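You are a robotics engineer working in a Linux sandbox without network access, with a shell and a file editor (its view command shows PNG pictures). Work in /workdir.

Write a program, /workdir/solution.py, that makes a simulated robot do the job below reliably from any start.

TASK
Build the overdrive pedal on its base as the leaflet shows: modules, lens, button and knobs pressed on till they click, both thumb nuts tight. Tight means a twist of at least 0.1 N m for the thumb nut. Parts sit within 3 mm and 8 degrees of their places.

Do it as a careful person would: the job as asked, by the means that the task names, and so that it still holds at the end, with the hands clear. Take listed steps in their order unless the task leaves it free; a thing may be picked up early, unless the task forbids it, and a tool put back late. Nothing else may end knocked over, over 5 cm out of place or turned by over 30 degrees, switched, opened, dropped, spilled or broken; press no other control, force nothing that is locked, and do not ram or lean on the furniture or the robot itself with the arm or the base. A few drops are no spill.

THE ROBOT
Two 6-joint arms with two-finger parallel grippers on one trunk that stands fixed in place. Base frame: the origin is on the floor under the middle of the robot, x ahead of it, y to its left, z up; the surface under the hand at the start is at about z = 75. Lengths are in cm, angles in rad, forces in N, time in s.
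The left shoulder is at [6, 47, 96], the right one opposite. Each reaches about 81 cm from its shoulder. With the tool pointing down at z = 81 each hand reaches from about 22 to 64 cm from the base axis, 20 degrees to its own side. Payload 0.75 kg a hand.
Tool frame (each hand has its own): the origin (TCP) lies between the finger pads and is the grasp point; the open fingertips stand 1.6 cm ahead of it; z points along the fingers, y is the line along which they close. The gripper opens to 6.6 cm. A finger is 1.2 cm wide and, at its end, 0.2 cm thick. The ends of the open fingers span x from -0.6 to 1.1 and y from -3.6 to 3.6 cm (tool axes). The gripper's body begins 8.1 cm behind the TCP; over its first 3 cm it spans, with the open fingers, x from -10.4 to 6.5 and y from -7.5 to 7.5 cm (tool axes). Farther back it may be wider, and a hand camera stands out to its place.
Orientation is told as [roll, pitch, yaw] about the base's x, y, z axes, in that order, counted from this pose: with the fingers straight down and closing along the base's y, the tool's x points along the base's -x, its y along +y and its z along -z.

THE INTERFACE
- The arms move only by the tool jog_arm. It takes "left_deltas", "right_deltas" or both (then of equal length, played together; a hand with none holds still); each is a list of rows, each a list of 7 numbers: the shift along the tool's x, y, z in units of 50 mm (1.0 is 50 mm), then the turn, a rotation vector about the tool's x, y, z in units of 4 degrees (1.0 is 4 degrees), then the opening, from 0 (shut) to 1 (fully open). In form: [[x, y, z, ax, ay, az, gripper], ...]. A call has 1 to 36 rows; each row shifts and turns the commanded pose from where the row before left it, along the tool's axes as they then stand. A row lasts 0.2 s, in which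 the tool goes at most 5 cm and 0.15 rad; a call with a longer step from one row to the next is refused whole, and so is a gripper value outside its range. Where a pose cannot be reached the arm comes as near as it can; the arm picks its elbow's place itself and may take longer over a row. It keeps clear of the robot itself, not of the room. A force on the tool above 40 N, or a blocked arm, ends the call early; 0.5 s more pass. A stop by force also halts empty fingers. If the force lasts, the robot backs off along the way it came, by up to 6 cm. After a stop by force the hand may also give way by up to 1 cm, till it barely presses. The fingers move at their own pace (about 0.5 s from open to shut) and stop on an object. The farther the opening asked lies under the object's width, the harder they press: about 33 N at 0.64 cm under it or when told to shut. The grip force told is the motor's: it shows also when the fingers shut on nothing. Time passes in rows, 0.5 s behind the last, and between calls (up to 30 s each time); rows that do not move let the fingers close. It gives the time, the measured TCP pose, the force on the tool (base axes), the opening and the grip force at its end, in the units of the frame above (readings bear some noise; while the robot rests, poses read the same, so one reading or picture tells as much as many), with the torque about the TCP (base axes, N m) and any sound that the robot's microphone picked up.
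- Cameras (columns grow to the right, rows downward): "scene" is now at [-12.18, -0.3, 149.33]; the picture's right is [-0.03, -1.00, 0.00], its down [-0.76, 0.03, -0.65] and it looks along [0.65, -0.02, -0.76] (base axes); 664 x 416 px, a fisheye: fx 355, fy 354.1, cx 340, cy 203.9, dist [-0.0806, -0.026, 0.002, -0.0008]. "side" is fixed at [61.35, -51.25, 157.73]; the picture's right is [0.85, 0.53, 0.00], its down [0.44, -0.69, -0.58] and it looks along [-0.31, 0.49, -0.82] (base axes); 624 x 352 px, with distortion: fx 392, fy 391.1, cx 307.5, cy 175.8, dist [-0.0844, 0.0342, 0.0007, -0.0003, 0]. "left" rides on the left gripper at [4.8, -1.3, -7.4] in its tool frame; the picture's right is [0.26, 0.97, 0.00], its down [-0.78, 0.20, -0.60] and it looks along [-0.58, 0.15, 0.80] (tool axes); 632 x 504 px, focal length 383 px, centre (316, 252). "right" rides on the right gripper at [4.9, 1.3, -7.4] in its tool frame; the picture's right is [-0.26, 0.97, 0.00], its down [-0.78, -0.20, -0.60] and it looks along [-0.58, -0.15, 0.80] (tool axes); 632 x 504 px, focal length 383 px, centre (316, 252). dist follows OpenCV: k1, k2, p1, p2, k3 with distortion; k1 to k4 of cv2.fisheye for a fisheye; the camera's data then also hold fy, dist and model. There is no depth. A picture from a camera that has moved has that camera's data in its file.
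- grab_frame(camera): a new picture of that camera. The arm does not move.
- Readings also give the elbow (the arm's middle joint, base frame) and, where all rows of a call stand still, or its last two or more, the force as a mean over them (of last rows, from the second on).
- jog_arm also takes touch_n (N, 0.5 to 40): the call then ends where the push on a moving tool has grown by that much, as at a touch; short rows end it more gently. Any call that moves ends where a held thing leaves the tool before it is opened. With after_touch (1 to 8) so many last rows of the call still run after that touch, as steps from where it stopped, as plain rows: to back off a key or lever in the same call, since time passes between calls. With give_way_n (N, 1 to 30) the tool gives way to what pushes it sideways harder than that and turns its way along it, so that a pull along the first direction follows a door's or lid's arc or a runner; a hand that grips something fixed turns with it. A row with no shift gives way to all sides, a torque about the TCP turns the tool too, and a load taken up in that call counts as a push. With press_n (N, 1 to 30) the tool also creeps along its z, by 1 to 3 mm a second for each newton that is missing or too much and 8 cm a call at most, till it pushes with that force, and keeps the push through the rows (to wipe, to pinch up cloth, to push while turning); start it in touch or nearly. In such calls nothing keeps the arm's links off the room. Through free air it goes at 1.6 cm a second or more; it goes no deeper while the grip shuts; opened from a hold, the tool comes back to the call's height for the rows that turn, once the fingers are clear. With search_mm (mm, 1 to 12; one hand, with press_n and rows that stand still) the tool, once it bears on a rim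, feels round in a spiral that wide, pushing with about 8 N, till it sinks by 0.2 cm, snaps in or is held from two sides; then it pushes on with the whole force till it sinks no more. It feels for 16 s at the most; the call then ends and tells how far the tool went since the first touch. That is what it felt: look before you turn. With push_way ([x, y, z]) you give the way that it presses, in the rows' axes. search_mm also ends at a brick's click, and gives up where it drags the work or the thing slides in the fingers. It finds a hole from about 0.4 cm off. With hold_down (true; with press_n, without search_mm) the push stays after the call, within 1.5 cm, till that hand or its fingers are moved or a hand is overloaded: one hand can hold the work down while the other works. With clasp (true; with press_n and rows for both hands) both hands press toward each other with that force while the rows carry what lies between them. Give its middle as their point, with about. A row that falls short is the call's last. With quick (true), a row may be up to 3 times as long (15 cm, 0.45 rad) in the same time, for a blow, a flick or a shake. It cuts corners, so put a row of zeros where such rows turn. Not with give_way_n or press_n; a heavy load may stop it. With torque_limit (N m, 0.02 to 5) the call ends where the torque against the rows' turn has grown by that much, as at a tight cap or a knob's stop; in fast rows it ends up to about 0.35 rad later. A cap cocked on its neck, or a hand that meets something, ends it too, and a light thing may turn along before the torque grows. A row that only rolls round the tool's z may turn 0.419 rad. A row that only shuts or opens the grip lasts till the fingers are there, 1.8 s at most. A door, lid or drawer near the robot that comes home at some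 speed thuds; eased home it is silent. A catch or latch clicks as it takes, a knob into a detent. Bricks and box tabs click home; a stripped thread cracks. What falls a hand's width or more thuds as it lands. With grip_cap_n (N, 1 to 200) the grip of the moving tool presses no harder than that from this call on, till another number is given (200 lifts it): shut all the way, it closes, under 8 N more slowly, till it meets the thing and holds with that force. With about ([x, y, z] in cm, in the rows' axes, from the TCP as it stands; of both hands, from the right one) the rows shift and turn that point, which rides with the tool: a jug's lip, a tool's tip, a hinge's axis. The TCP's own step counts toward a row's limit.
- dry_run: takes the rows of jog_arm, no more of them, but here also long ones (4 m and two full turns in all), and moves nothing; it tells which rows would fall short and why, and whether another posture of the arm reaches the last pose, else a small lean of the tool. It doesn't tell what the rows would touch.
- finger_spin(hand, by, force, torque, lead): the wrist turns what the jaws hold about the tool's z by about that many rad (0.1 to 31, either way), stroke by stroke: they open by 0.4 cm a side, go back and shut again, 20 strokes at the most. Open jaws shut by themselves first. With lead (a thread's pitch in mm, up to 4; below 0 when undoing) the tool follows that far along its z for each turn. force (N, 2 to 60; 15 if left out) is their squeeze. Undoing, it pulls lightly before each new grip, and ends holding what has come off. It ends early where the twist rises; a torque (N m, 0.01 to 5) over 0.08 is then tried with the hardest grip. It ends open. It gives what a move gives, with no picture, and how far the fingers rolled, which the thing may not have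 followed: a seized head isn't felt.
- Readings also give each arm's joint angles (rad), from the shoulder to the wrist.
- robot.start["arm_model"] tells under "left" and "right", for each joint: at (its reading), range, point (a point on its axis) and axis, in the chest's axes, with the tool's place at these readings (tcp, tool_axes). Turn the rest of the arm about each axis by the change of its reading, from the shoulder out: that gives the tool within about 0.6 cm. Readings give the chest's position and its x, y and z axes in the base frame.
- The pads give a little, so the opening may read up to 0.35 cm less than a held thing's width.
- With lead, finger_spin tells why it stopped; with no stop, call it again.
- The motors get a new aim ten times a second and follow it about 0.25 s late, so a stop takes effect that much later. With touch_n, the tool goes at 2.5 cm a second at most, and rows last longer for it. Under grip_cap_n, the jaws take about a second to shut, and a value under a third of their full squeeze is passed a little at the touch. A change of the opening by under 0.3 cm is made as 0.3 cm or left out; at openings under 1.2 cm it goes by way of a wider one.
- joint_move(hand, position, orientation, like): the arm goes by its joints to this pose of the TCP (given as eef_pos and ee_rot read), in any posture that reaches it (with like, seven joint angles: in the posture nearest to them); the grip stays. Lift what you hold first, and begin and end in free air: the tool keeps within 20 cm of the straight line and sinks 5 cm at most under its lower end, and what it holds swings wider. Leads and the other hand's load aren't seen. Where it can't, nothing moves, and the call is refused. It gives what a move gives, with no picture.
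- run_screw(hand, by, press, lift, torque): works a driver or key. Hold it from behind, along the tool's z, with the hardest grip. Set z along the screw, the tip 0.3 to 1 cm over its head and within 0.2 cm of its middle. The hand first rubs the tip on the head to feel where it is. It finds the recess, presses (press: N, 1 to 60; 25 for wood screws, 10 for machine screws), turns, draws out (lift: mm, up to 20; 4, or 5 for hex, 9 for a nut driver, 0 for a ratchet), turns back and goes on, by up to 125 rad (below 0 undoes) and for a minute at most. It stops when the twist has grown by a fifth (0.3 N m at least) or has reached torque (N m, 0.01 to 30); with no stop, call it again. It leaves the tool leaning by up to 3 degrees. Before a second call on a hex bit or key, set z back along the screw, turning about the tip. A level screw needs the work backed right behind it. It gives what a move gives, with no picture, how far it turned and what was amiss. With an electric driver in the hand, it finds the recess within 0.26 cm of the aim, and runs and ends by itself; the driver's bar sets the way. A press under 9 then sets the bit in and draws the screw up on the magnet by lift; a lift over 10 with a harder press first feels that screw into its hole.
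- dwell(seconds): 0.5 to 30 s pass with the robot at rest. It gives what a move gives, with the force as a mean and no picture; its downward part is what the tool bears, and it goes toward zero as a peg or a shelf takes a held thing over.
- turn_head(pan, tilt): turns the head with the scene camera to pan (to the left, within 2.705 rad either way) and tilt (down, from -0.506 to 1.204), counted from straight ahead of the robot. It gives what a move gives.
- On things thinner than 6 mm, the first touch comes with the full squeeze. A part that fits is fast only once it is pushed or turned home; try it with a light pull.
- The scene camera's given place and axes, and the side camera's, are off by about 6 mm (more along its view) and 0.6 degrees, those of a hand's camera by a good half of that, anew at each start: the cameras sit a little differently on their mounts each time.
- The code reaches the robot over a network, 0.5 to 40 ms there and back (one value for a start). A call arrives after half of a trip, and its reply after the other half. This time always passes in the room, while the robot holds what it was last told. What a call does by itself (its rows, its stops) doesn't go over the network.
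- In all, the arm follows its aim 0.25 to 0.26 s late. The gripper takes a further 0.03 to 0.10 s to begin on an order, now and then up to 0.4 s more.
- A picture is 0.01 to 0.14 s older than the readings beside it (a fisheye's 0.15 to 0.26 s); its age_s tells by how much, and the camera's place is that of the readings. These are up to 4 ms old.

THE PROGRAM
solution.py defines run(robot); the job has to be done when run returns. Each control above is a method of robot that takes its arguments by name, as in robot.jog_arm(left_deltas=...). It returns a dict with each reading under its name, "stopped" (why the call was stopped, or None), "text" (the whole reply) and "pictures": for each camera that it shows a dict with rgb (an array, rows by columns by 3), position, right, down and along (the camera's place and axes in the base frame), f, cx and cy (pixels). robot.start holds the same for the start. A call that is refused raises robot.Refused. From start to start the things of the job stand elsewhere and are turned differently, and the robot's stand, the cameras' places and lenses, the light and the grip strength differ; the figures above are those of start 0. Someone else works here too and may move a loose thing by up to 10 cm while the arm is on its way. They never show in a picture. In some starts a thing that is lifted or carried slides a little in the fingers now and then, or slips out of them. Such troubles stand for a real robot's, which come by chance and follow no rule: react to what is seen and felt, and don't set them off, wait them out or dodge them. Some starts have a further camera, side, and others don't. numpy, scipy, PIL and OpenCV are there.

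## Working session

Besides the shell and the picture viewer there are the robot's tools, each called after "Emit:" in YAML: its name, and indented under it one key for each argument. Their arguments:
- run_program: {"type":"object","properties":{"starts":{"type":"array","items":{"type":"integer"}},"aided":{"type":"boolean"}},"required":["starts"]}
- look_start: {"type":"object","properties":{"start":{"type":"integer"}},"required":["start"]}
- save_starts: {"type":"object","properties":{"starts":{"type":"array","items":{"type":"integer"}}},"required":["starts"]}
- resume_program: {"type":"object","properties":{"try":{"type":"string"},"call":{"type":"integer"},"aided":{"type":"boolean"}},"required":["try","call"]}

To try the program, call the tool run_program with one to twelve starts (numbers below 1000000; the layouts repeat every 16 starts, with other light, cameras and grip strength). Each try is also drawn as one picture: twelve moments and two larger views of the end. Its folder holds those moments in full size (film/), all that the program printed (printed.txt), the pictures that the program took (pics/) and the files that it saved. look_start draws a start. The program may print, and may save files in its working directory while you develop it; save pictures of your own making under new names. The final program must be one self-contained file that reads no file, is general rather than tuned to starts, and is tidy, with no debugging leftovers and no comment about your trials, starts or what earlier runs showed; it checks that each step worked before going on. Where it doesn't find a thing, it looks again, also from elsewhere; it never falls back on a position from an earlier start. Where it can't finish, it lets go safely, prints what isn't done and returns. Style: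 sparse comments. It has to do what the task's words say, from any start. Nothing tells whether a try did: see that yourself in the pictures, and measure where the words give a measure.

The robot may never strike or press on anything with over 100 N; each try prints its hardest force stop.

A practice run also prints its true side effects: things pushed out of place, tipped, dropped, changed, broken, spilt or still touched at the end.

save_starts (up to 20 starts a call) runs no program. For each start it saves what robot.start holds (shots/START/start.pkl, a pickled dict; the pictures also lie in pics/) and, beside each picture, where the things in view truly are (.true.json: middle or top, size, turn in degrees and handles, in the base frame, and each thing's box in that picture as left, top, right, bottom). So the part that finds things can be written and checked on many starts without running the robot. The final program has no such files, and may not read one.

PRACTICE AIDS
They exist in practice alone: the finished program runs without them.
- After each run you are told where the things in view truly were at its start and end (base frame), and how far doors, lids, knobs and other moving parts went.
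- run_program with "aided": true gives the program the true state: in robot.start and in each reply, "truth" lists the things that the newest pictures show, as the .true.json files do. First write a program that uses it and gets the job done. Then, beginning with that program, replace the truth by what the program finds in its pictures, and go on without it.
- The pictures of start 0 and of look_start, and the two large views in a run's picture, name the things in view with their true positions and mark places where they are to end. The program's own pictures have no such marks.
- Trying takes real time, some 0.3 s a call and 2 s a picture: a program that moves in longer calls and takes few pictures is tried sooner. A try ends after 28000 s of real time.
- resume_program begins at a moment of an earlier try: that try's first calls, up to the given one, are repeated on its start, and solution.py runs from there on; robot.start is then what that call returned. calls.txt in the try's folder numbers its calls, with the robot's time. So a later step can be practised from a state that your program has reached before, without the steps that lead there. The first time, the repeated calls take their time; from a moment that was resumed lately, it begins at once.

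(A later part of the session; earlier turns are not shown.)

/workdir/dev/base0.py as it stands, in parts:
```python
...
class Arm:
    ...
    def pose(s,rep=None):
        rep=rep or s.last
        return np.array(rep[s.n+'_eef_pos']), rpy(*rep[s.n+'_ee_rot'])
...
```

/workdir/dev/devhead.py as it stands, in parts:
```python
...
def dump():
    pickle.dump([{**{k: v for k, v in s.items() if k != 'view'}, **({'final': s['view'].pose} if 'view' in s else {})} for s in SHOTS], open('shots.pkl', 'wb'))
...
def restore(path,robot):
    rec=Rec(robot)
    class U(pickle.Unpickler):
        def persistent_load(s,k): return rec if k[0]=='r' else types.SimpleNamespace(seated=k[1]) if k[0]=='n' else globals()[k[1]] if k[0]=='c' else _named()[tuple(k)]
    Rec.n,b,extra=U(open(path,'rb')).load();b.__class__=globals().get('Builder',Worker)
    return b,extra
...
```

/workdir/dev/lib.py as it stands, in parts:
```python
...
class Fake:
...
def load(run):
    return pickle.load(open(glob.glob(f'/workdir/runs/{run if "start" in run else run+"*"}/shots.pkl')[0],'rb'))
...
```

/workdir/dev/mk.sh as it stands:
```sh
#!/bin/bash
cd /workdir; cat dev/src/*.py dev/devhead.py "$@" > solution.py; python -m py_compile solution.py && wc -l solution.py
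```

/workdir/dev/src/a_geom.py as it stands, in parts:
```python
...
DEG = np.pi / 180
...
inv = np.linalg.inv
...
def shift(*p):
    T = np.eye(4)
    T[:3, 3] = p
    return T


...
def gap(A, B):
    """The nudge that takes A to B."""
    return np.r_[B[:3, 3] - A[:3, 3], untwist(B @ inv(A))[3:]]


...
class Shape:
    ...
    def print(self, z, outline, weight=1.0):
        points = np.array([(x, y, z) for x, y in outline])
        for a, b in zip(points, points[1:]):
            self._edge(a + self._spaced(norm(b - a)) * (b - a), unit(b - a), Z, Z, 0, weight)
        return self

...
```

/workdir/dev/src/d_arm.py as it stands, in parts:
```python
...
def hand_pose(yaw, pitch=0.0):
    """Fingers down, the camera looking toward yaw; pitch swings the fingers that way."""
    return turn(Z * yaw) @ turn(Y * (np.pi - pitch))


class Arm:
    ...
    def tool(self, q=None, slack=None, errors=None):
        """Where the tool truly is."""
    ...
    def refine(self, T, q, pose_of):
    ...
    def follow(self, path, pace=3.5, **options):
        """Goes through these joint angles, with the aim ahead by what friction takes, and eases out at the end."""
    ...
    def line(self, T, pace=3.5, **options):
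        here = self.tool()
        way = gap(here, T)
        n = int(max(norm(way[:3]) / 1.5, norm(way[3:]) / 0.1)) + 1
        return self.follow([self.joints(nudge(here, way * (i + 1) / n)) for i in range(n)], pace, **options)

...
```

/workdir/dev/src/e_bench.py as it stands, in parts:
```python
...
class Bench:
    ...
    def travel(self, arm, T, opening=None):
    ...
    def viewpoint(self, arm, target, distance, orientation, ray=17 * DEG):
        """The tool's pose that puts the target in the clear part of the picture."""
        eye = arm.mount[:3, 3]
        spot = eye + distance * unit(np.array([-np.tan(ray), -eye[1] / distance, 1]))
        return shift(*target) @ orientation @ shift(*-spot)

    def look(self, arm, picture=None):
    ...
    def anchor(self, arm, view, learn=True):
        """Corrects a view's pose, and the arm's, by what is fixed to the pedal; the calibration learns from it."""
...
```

View /tmp/a.png

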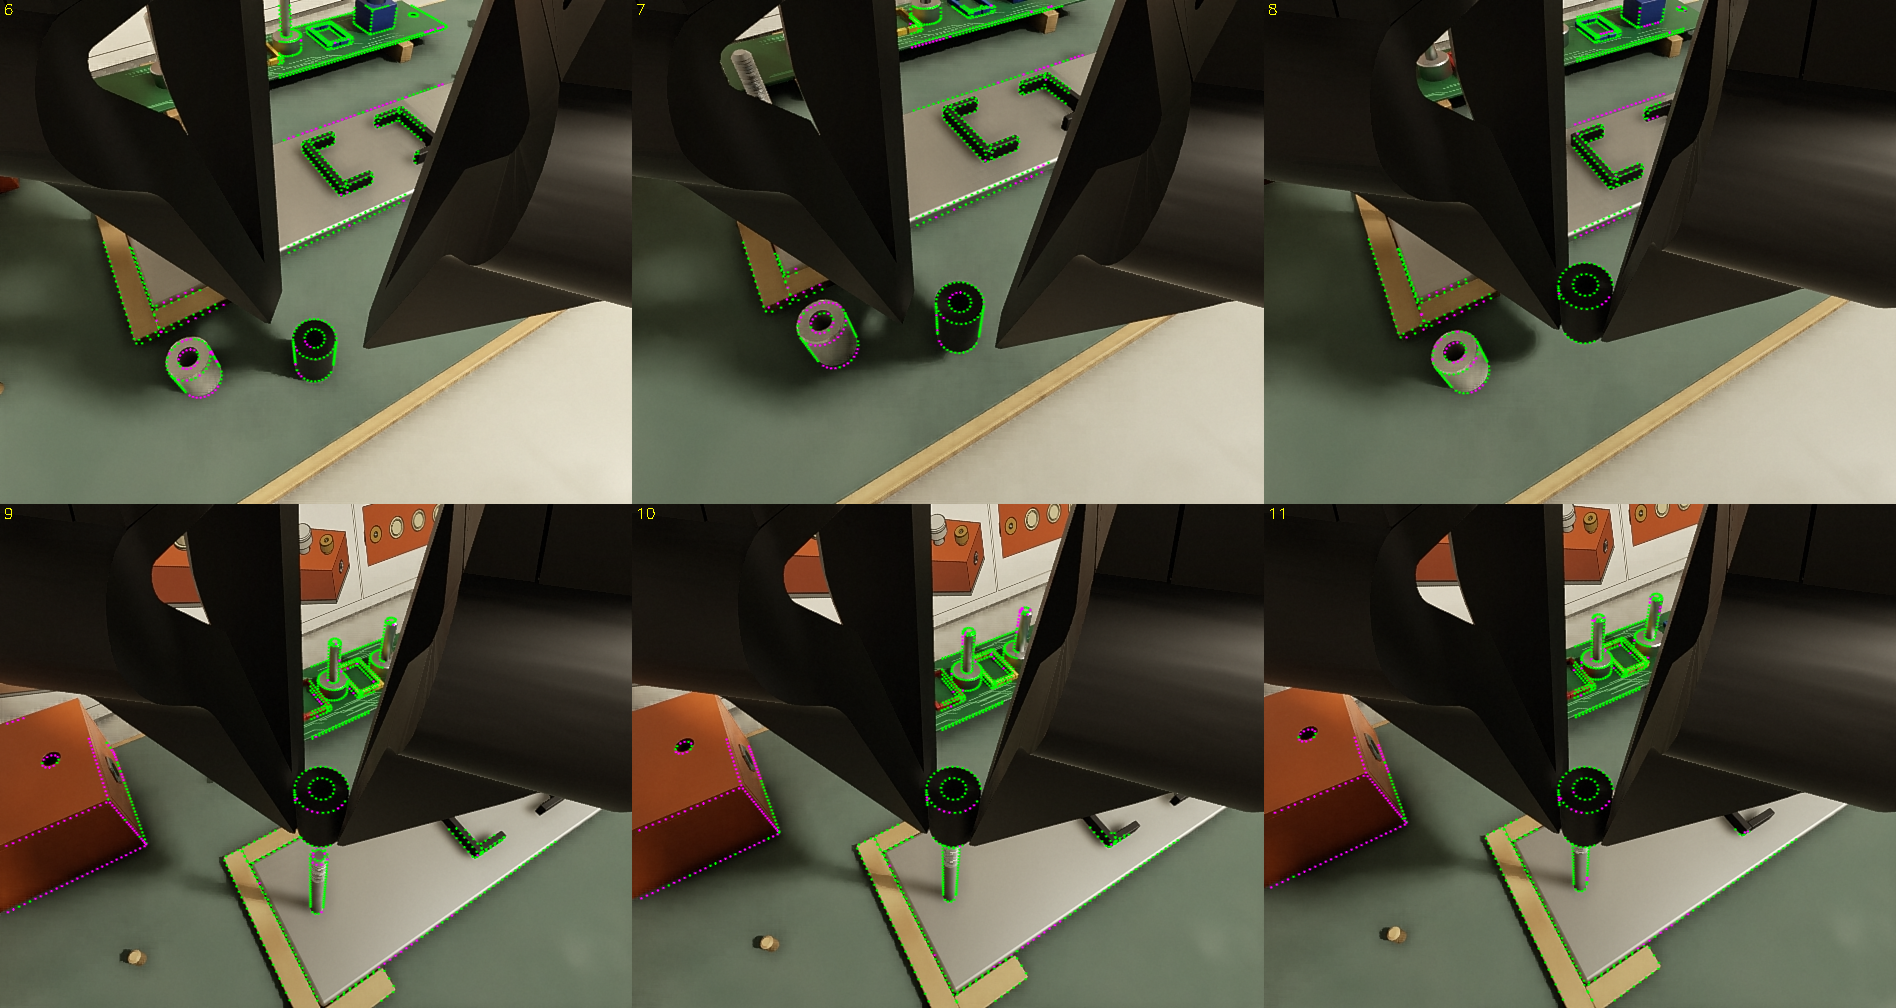

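```bash
cd /workdir; cat > dev/x2.py <<'E'
@guarded
def run(robot):
    b, _ = restore('/workdir/runs/013_start0/ck_survey.pkl', robot)
    arm = b.arms[0]; rec = []
    b.travel(arm, b.viewpoint(arm, b.base.pose[:3, 3] + Y * 5, 15, hand_pose(-60 * DEG, 5 * DEG), 22 * DEG), 6.6)
    def shot(tag):
        v = b.look(arm); ok = b.anchor(arm, v, False); arm.trim = np.eye(4)
        rec.append(dict(tag=tag, q=arm.q, aim=arm.aim, slack=arm.slack, true=v.pose @ inv(arm.mount), ok=ok, force=arm.force, torque=arm.reply['left_ft_torque'], raw=arm.reply['left_joint angles']))
    shot('start'); q0 = arm.q.copy()
    for j in (0, 1, 2):
        for k in (1, 2, 3, 4, 5, 4, 3, 2, 1, 0, -1, -2, -1, 0):
            q = arm.q.copy(); q[j] = q0[j] + k * 0.0015
            arm.follow([q]); shot(j)
    T0 = arm.tool(); rng = np.random.default_rng(0)
    for i in range(30):
        arm.line(shift(*rng.normal(0, .12, 2), 0.9 - 0.3 * (i % 6)) @ T0, 0.3); shot('c')
    pickle.dump((rec, arm.errors), open('rec.pkl', 'wb'))
E
dev/mk.sh dev/x2.py
```

```text
1685 solution.py
```

Emit:
resume_program:
  try: "013_start0"
  call: 100
  aided: true

```text
start 0: the program ran to its end; ended at 216 s after 146 calls; force stops 0; side effects: none; picture: runs/015_start0/film.png
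truly, at the start (base frame, cm): block battery middle [35.0, -25.1, 76.7], turned -85.0 degrees; long spacer middle [34.1, 17.0, 76.8], turned 104.0 degrees; long spacer middle [40.4, 36.5, 76.8], turned 125.0 degrees; pedal circuit board middle [52.0, 5.0, 78.8], turned -90.0 degrees; short spacer middle [37.0, 15.4, 76.7], turned -59.0 degrees; short spacer middle [46.1, 34.3, 76.7], turned -54.0 degrees; pedal cover middle [51.8, 30.5, 78.2], turned -90.0 degrees; tone module middle [53.4, -18.2, 76.5], turned 93.0 degrees; tone module middle [53.8, -21.0, 76.6], turned -96.0 degrees; tone module middle [44.3, -25.2, 76.5], turned 1.0 degrees; thumb nut middle [44.2, -15.0, 76.5], turned -47.0 degrees; thumb nut middle [53.7, -14.7, 76.5], turned 18.0 degrees; lamp lens middle [42.5, -19.2, 76.4], turned -23.0 degrees; foot button middle [44.3, -31.6, 76.5], turned 173.0 degrees; pedal knob middle [49.5, -10.4, 76.8], turned 159.0 degrees; pedal knob middle [48.5, -15.8, 76.8], turned 88.0 degrees
truly, at the end (base frame, cm): block battery middle [35.0, -25.1, 76.7], turned -85.0 degrees; long spacer middle [34.1, 17.0, 76.8], turned 104.0 degrees; long spacer middle [40.4, 36.5, 76.8], turned 125.0 degrees; pedal circuit board middle [52.0, 5.0, 78.8], turned -90.0 degrees; short spacer middle [35.5, 20.3, 76.7], turned -68.0 degrees; short spacer middle [46.1, 34.3, 76.7], turned -54.0 degrees; pedal cover middle [51.8, 30.5, 78.2], turned -90.0 degrees; tone module middle [53.4, -18.2, 76.5], turned 93.0 degrees; tone module middle [53.8, -21.0, 76.6], turned -96.0 degrees; tone module middle [44.3, -25.2, 76.5], turned 1.0 degrees; thumb nut middle [44.2, -15.0, 76.5], turned -47.0 degrees; thumb nut middle [53.7, -14.7, 76.5], turned 18.0 degrees; lamp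 lens middle [42.5, -19.2, 76.4], turned -23.0 degrees; foot button middle [44.3, -31.6, 76.5], turned 173.0 degrees; pedal knob middle [49.5, -10.4, 76.8], turned 159.0 degrees; pedal knob middle [48.5, -15.8, 76.8], turned 88.0 degrees
94 s
```

```bash
cd /workdir; cat > dev/an2.py <<'E'
import sys;sys.path.insert(0,'/workdir/dev')
from lib import *
np.set_printoptions(precision=1)
rec,err=pickle.load(open(sys.argv[1]+'/rec.pkl','rb'));st=pickle.load(open('/workdir/shots/0/start.pkl','rb'))
arm=Arm(Fake(st),'left');arm.errors=err;z=np.zeros(6)
for i,r in enumerate(rec):
    r['qt']=arm.refine(r['true'],r['q'],lambda q:arm.tool(q,z));r0=rec[0]
    print(i,r['tag'],'read',(r['q']-r0['q'])*1e3,'aim-read',((r['aim']-r['q'])*1e3).round(),'true-read',(r['qt']-r['q'])*1e3,'mm',gap(arm.tool(r['q'],z),r['true'])[:3]*10)
E
python dev/an2.py runs/015_start0 | sed 's/  */ /g'
```

```text
0 start read [0. 0. 0. 0. 0. 0.] aim-read [ 5. 7. -7. 0. -5. 9.] true-read [-0.2 -0.9 1.1 -0.7 0.2 -1.5] mm [-0.1 0.4 0.1]
1 0 read [-0. 0.4 -0.6 0.1 -1.3 0.9] aim-read [ 8. 6. -6. -1. -2. 8.] true-read [ 0.5 -1.2 2.4 -0.7 -2.8 1.1] mm [-0.2 0. -0. ]
2 0 read [ 1.3 0.4 -0.8 0. -1.2 2.8] aim-read [ 8. 6. -6. -1. -2. 6.] true-read [ 0.8 -1. 2. -0.8 -2.5 0.8] mm [-0.2 -0.1 -0. ]
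3 0 read [ 7.2 0.6 -0.9 -0.3 -1.5 8.3] aim-read [ 5. 6. -6. -1. -2. 1.] true-read [-0.9 -1.5 3. -1.1 -4.2 0.5] mm [ 0.5 0.5 -0. ]
4 0 read [ 4.5 2.5 -1.1 -0.1 -4.7 8.4] aim-read [-4. 4. -6. -1. 2. 1.] true-read [ 1.7 -2.2 3.6 -1.8 -4.6 1.7] mm [-0.4 -0.4 0.2]
5 0 read [ 4.9 2. -0.2 0.3 -6.9 6.5] aim-read [10. 5. -7. -2. 4. 3.] true-read [-0.6 -1.3 2.1 -1.4 -3. 1.7] mm [0.4 0.3 0.1]
6 0 read [ 6.3 2.1 -0.3 -0. -5.1 7.1] aim-read [ 8. 5. -7. -1. 2. 2.] true-read [ 0.4 -1.7 2.5 -1.8 -8. 2. ] mm [ 0.8 -0.6 0.3]
7 0 read [ 4.9 2.3 -0.5 0.3 2.6 6.7] aim-read [-4. 5. -6. -2. -6. 2.] true-read [ 1.5 -1.5 2.4 -1.7 -3.6 2.1] mm [-0.3 -0.4 0.1]
8 0 read [ 2.6 2.5 -1.4 0.8 -0.7 5.6] aim-read [-4. 4. -6. -2. 5. 3.] true-read [ 1.1 -1. 2.3 -1. -2.6 1.8] mm [-0.4 -0.2 -0.1]
9 0 read [ 0.7 2.1 -0.1 0.9 -1. 6.2] aim-read [-3. 5. -7. -2. 5. 3.] true-read [ 1.5 -1. 2.2 -1.6 -4. 1.7] mm [-0.2 -0.4 -0.1]
10 0 read [ 0.6 2.1 -0.1 1.9 -1. 6. ] aim-read [-4. 5. -7. -3. 5. 3.] true-read [ 0.3 -0.3 1.2 -1.9 -3.1 0.9] mm [ 0.3 -0. -0.1]
11 0 read [ 0.5 3.3 -1.3 1.9 -1.1 5.9] aim-read [-6. 4. -6. -3. 5. 3.] true-read [ 0.4 -1.4 2.2 -2.2 -2.8 1.6] mm [0.1 0.2 0.1]
12 0 read [-2.1 4.4 -1.8 0.9 9.4 7.2] aim-read [-5. 3. -5. -2. -5. 2.] true-read [ 0.4 -1.4 3.8 -1.8 -5.3 0.9] mm [ 0. 0.1 -0.3]
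13 0 read [-2.1 5.1 -2.4 0.1 15.6 9.7] aim-read [ 4. 2. -5. -2. -2. -1.] true-read [ 0.3 -1.6 3.1 -1.5 -12.7 -0.8] mm [ 1.2 -1.1 0.1]
14 0 read [-0.1 5.3 -3.7 1.2 18.4 8.8] aim-read [ 7. 2. -3. -3. -1. 0.] true-read [ 0.4 -0.9 2.1 -2.6 -4.5 1.7] mm [ 0.4 -0. -0.1]
15 1 read [ 2.9 4.8 -4.7 -1.7 21.7 9.2] aim-read [ 4. -25. -2. 0. -3. -0.] true-read [-0.5 -0.5 2.7 -1.2 -5.6 0.4] mm [ 0.5 0.1 -0.4]
16 1 read [ 3.1 2. -4.4 -2.1 21.6 9.5] aim-read [ 4. -22. -3. -1. -0. -0.] true-read [ 0. -0.4 2.2 -1.3 -3.8 0. ] mm [ 0.2 0.1 -0.4]
17 1 read [ 3.1 3.5 -3.4 -1.9 18.6 9.4] aim-read [ 4. 8. -4. -1. 3. -0.] true-read [-0.2 -1.5 0.4 -0.6 -3. -0.8] mm [ 0.6 -0.3 0.7]
18 1 read [ 2.9 6.8 -3.5 -1.6 18.5 9. ] aim-read [ 4. 7. -4. -1. 3. 0.] true-read [-0. -1.5 1.5 -0.9 -2.3 -0.5] mm [0.2 0. 0.3]
19 1 read [ 2.9 6.9 -3.2 -1.6 18.1 9. ] aim-read [ 4. 8. -4. -2. 3. 0.] true-read [ 0.6 -1.6 2.4 -2. -3.2 1. ] mm [0.1 0. 0.2]
20 1 read [ 3.4 6.4 -6.4 -2.2 25.3 10. ] aim-read [ 3. -22. -1. -1. -4. -1.] true-read [ 0.3 -1.2 2.5 -1.7 -0.2 0.2] mm [-0.4 0.6 -0.1]
21 1 read [ 2.9 2.3 -7. -0.4 22.7 8.7] aim-read [ 4. -19. 0. -3. 4. 0.] true-read [ 0.3 -1.2 3.2 -1.1 -5.9 0.2] mm [ 0.2 -0.1 -0.2]
22 1 read [ 3.1 4.2 -7.2 -0.3 26. 8. ] aim-read [ 4. 6. 0. -3. 1. 1.] true-read [ 0.3 -1.6 2.4 -0.7 -1.2 -0.3] mm [-0.3 0.3 0.1]
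23 1 read [ 3.1 3.4 -6.2 -0.6 29.8 8.3] aim-read [ 4. -23. -1. -3. -0. 1.] true-read [ 0.6 -1.2 2.8 -1. -6.2 -0. ] mm [ 0.2 -0.4 -0.1]
24 1 read [ 3.1 3.7 -7.3 -0. 34.8 8.1] aim-read [ 4. -25. 0. -3. -3. 1.] true-read [ 0.8 -1.8 3.5 -1.6 -4.5 0.3] mm [-0.1 -0. -0.1]
25 1 read [ 3.3 2. -7.4 -0.1 36.5 8.4] aim-read [ 4. -26. 0. -3. -1. 0.] true-read [ 0.8 -1.7 2.9 -1.9 -4. 0.8] mm [-0. -0. 0.1]
26 1 read [ 3.3 -1.8 -7.4 -0.4 41.9 8.8] aim-read [ 4. -26. 0. -3. -5. 0.] true-read [ 0.4 -1. 2.6 -0.7 -4.7 -0.4] mm [ 0.1 -0.2 -0.2]
27 1 read [ 3.1 -4.6 -5.8 0.1 38.1 8.7] aim-read [ 4. -11. -1. -3. 2. 0.] true-read [ 0.9 -1. 1.7 -1.3 -3.2 0.3] mm [-0. -0.3 0. ]
28 1 read [ 3.3 -2.5 -5.9 -0.3 41.7 5.7] aim-read [ 4. 5. -1. -3. -2. 3.] true-read [ 0.8 -2.4 3.6 -0.9 -5.5 0.9] mm [-0. -0.3 0.2]
29 2 read [ 3.3 -2.2 10.9 0.1 40.7 5.4] aim-read [ 3. 4. -1. -3. 2. 1.] true-read [ 0.9 -1.8 1.3 -1.5 -4.7 1.1] mm [ 0.4 -0.6 0.6]
30 2 read [ 3.1 -2.8 -6.5 0.3 46.6 6.4] aim-read [ 4. 5. -8. -4. -4. -0.] true-read [ 0.8 -0.4 4. -1.8 -4. 0.5] mm [-0.4 0.3 -0.9]
31 2 read [ 4.7 -2.3 12.9 -2.3 44. 7.4] aim-read [ 2. 4. -0. -1. 4. -1.] true-read [-0.2 -1.5 0.3 -1.1 -4.3 -0. ] mm [ 0.9 -0.5 0.7]
32 2 read [ 4.1 -2.2 -1.1 -1.2 51.1 6.5] aim-read [ 3. 4. -10. -3. -3. -0.] true-read [ 0.2 -1. 4.9 -2.4 -2.9 1.4] mm [-0.4 0.9 -0.8]
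33 2 read [ 4.4 -1.7 5. -1.7 59.1 5.8] aim-read [ 2. 3. 10. -3. -5. 0.] true-read [-0.1 -1.4 0.3 -1.2 -4.3 0.4] mm [ 0.8 -0.5 0.6]
34 2 read [ 4.5 -1.3 10.1 -1.6 59.2 5.8] aim-read [ 2. 3. 5. -3. -0. 0.] true-read [-0.2 -1.9 4.3 -1. -5.1 -0.4] mm [ 0.1 0.3 -0.2]
35 2 read [ 4.8 -1.8 2. -2.4 62.6 6.6] aim-read [ 2. 4. -10. -2. -3. -1.] true-read [-0.8 -0.8 2.8 0.5 -2.9 -2.1] mm [ 0. 0.4 -0.3]
36 2 read [ 4.5 -1.5 6.7 -1.5 60.7 5.8] aim-read [ 2. 3. 4. -4. 1. 0.] true-read [ 0.2 -1.9 1.4 -1.6 -3.3 0.2] mm [ 0.4 -0.2 0.6]
37 2 read [ 4.4 0.1 -9.7 -5.7 67.7 5.7] aim-read [ 2. 2. -2. 0. -6. 0.] true-read [-0.4 -1.4 3. 0.6 -2.4 -1. ] mm [-0.2 0.3 -0.1]
38 2 read [ 4.4 -0.1 5.2 -6.7 65.6 5.5] aim-read [ 2. 2. 8. -2. 2. 0.] true-read [-0.2 -0.3 -0.5 -0.6 -2.9 -0.7] mm [ 0.7 -0.4 0.3]
39 2 read [ 4.5 2. -12.2 -7.6 75.2 6.9] aim-read [ 2. -0. 1. -2. -7. -1.] true-read [-0.6 -1.8 6.5 -1.8 -2.4 -0.4] mm [-0.6 1.5 -0.9]
40 2 read [ 4.6 2.3 6.8 -7. 79.6 6.8] aim-read [ 2. -1. 7. -3. -3. -1.] true-read [-0.3 -1.4 3.4 -0.1 -9.2 0.1] mm [ 0.7 -0.5 -0.2]
41 2 read [ 5. 2.3 -7.4 -7.2 83.3 5.9] aim-read [ 2. -1. -3. -3. -4. -0.] true-read [-0.1 -1.4 6.1 -0.6 -4.7 -0. ] mm [-0.5 0.8 -0.9]
42 2 read [ 4.7 2.5 8.8 -7.3 79.9 7. ] aim-read [ 2. -1. 6. -3. 2. -2.] true-read [-0.1 -0.9 0.2 -0.3 -3. -1. ] mm [ 0.5 -0.4 0.4]
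43 c read [ 5. -18.8 -2.9 -9.7 104.4 2.1] aim-read [ 1. -20. -8. -3. 5. 4.] true-read [-0. -0.5 1.7 -0.5 -2.6 -0.3] mm [ 0.1 0.1 -0.2]
44 c read [ 0.5 -4.4 10.2 -11.7 89.3 2.6] aim-read [-6. 5. 0. 1. 7. 4.] true-read [ 0.3 -1.7 4. -0.4 -4.6 -0.1] mm [-0.2 0.1 -0.3]
45 c read [ 1.1 -4.6 11.1 -4.7 90.3 1.5] aim-read [ 9. -4. 3. -4. -0. 8.] true-read [-0.3 -1.2 3.6 -1.4 -5.1 0.3] mm [ 0.2 0.3 -0.4]
46 c read [ -0.4 4.1 -2.2 -16.2 84.6 6. ] aim-read [-5. 5. -6. -1. -0. 1.] true-read [ 0.2 -1. 3.5 -0.8 -3.4 -0.6] mm [-0.2 0.3 -0.4]
47 c read [ 9.6 9. 13.2 -8.4 76.8 13.7] aim-read [ 5. 5. 4. 6. -2. -0.] true-read [-1.2 -2.1 4.3 -0.2 -6.5 -1.3] mm [ 0.5 0.4 -0.1]
48 c read [ 5. 8.8 21.4 -2.5 63.9 3.9] aim-read [-6. 7. 1. 2. -2. -7.] true-read [ 0.1 -1.4 3.1 0.2 -3.3 -1. ] mm [-0.2 0.1 -0.1]
49 c read [ 8.2 -19.2 1.5 -7.2 104.1 6.8] aim-read [ 6. -22. -7. -4. -3. 7.] true-read [-0.6 -1.1 3.4 0.9 -5.6 -2.3] mm [ 0.2 0. -0.4]
50 c read [ 9.7 -8.8 17.5 -13.9 90. 12.9] aim-read [ 5. 6. -3. 2. -2. 4.] true-read [-0.6 -1.4 3.4 1.1 -6.3 -1.8] mm [ 0.3 -0.1 -0.2]
51 c read [ 3.4 1.8 -9.5 4.3 91.4 2.2] aim-read [-4. 2. -2. -4. -8. -1.] true-read [ -1.4 -2.7 7.7 1.6 -10.5 -4.5] mm [ 0.2 0.4 -0.7]
52 c read [ 0. -5.3 20.8 -7.8 72.2 3.9] aim-read [ -4. -20. 2. -7. 1. 10.] true-read [-2. -1.6 5.8 3.2 -8.8 -4.7] mm [ 0.3 0.3 -0.7]
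53 c read [ 2.8 6. 7.9 -8.6 73.5 10.8] aim-read [ 7. 5. -3. -1. -5. 4.] true-read [-2.1 -1.6 6.8 2.8 -9.8 -5.3] mm [ 0.3 0.5 -1. ]
54 c read [ 8.4 12.2 20.9 -9.1 63.4 7.3] aim-read [ 4. 3. 8. 3. -3. -6.] true-read [-1.8 -1.2 5. 3. -7.6 -5. ] mm [ 0.2 0.3 -0.7]
55 c read [ -1.8 -11.9 -7.3 -0.3 110. -0.6] aim-read [ -2. -23. -4. -5. -3. 0.] true-read [-1.5 -1.9 6.6 2.2 -9.8 -3.3] mm [ 0.2 0.2 -0.8]
56 c read [ 8. -5.6 18.8 -15.7 91.4 13.3] aim-read [ 7. 4. -4. -2. -2. 7.] true-read [-1.9 -1.7 6.3 1.8 -8.7 -4.3] mm [ 0.3 0.6 -0.9]
57 c read [ 7.2 -2.8 -1.8 -8.3 81.6 6.6] aim-read [-6. 3. -6. 4. -0. -2.] true-read [ -2.1 -2.2 7.7 2.1 -10.3 -4.6] mm [ 0.3 0.7 -1. ]
58 c read [ 4.9 -1.2 20.7 -1. 74.4 14.9] aim-read [-4. 5. 0. -1. 2. 3.] true-read [-1.3 -1.5 6.3 1.6 -9.3 -3.9] mm [ 0.2 0.3 -0.9]
59 c read [ 2.7 4.9 7.8 -5.7 74.3 3.6] aim-read [ -4. 5. -10. -8. -2. -5.] true-read [-1.8 -2.4 7.2 1.6 -9.3 -4.4] mm [ 0.3 0.6 -0.7]
60 c read [ 3.1 12.1 17.8 -11.3 66. 4.7] aim-read [-0. 5. 2. -4. -1. -1.] true-read [-1.8 -1.9 6.7 1.5 -9.5 -4.5] mm [ 0.3 0.5 -0.8]
61 c read [ 12. -15.1 -3.6 -9. 104.5 15.8] aim-read [ 2. -22. -8. 4. 1. -2.] true-read [-1.7 -1.5 6.4 1.1 -9.7 -3.7] mm [ 0.4 0.4 -1. ]
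62 c read [-4.3 -9.1 16.7 1.7 90.6 -9.8] aim-read [-3. 5. -1. -4. 0. 0.] true-read [-2.6 -1.7 5.5 3. -8.7 -5.4] mm [ 0.6 0.4 -0.6]
63 c read [ 1.2 -8.2 20.8 -7.3 78.3 2. ] aim-read [ 9. -10. 1. -9. 2. 11.] true-read [-4. -1.6 6.3 2.5 -8.7 -6.5] mm [ 1. 1.2 -0.9]
64 c read [ 3. 0.7 1.5 -12.6 86.7 8.4] aim-read [ 5. 9. -13. -4. 1. 5.] true-read [-2. -1.7 6.6 2.5 -9.8 -5.4] mm [ 0.4 0.5 -0.9]
65 c read [ 6.8 12.4 6.5 -6.6 78. 6.3] aim-read [ 5. 4. 5. 2. -6. -4.] true-read [-1.3 -1.8 6.5 1.1 -8.9 -1.9] mm [ 0.2 0.5 -0.8]
66 c read [-1.9 5.1 21.2 -1.8 56.9 1.9] aim-read [ -5. -17. -1. -2. 2. -5.] true-read [-1.2 -1.3 6.5 0.8 -8.8 -3.4] mm [ 0.1 0.5 -1. ]
67 c read [ -2. -12.5 -6.8 -13. 100.2 0.6] aim-read [ -1. -18. -12. -2. 8. -4.] true-read [-2.1 -1.6 6.9 2. -9.7 -3.9] mm [ 0.4 0.6 -1.1]
68 c read [ 4.6 -6.8 10.4 -1.9 91.2 3.6] aim-read [ 7. 14. -10. -2. 10. 12.] true-read [ -2.5 -2. 7.3 2. -10.6 -5. ] mm [ 0.6 0.7 -0.9]
69 c read [ 3.1 1.9 -2.5 -11.4 91.3 17.6] aim-read [ -4. 7. -12. -3. 3. -0.] true-read [-0.8 -2.9 9.3 1.8 -9.6 -4.3] mm [-0.5 0.6 -1.1]
70 c read [ 7. -1.9 14.2 -3.7 84.9 5.2] aim-read [ 6. -20. 4. -0. -2. -5.] true-read [-2. -1.3 6.4 2. -9. -5.2] mm [ 0.3 0.6 -1.1]
71 c read [ 2.8 10.7 7.1 -7.2 75.6 -0.6] aim-read [ -5. 4. -10. -6. -3. -2.] true-read [-2.1 -2.6 6.4 2.4 -9.3 -4.5] mm [ 0.4 0.4 -0.4]
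72 c read [ 5.1 11.6 19.5 -7.4 64. 12.5] aim-read [ 9. 5. 3. -4. -2. 5.] true-read [ -1.3 -2.3 7.2 1.5 -10.3 -4.4] mm [ 0.2 0.4 -0.8]
```

```bash
cd /workdir; ls; ls dev dev/src; wc -l dev/src/*.py
```

```text
Finger inner faces recede ~4.5 deg toward the root: a held part >=1.2 wide is still visible through the slit from the own camera. Idle hand can act as "watcher" (board, cover).
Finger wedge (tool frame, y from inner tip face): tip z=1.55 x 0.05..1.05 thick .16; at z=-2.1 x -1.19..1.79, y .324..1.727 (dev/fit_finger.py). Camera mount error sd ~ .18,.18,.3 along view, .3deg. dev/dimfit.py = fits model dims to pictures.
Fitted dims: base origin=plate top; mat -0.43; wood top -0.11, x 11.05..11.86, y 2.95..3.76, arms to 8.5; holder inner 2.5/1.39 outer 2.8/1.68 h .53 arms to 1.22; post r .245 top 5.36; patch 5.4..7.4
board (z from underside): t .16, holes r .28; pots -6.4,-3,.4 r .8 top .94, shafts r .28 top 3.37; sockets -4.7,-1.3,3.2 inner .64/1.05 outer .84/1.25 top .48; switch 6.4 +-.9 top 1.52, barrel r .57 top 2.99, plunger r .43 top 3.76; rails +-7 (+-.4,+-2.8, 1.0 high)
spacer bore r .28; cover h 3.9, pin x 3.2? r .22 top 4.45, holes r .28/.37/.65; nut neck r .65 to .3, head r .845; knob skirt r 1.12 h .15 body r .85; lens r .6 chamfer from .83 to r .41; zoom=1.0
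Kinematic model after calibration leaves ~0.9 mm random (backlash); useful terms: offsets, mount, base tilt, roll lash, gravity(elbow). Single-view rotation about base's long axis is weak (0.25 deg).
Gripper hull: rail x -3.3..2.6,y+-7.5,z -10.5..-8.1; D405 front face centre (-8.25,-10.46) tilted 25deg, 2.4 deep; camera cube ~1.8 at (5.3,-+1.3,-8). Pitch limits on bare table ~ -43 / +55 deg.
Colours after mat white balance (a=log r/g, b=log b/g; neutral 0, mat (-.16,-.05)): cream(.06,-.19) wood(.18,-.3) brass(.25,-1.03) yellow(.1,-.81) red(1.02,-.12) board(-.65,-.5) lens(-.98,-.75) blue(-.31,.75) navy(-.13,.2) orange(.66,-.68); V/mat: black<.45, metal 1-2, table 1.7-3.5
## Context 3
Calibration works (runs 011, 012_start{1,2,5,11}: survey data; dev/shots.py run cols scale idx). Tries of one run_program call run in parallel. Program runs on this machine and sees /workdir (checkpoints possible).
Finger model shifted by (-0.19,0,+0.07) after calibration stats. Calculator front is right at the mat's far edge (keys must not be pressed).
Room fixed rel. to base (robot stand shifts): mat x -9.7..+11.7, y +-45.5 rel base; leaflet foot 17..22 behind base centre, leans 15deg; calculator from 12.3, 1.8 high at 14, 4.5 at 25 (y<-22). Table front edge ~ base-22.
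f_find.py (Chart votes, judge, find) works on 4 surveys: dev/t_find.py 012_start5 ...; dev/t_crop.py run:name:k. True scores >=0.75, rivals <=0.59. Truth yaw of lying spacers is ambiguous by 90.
__pycache__
dev
pics
runs
shots
solution.py
start0
t1.py
dev:
L
an1.py
an2.py
ba.py
base0.py
base1.py
big.pkl
devhead.py
dimfit.py
fit_big.py
fit_finger.py
fit_small.py
kfit.py
kfit2.py
kfit3.py
kin.py
lib.py
mk.sh
mont.py
ortho.py
poses.pkl
shots.py
show.py
src
t_crop.py
t_find.py
t_plan.py
t_scene.py
t_sweep.py
v.py
vote.py
x1.py
x2.py
x_survey.py

dev/src:
a_geom.py
b_parts.py
c_vision.py
d_arm.py
e_bench.py
f_find.py
g_plan.py
h_work.py
  229 dev/src/a_geom.py
  146 dev/src/b_parts.py
  290 dev/src/c_vision.py
  224 dev/src/d_arm.py
  272 dev/src/e_bench.py
  182 dev/src/f_find.py
  139 dev/src/g_plan.py
  118 dev/src/h_work.py
 1600 total
```

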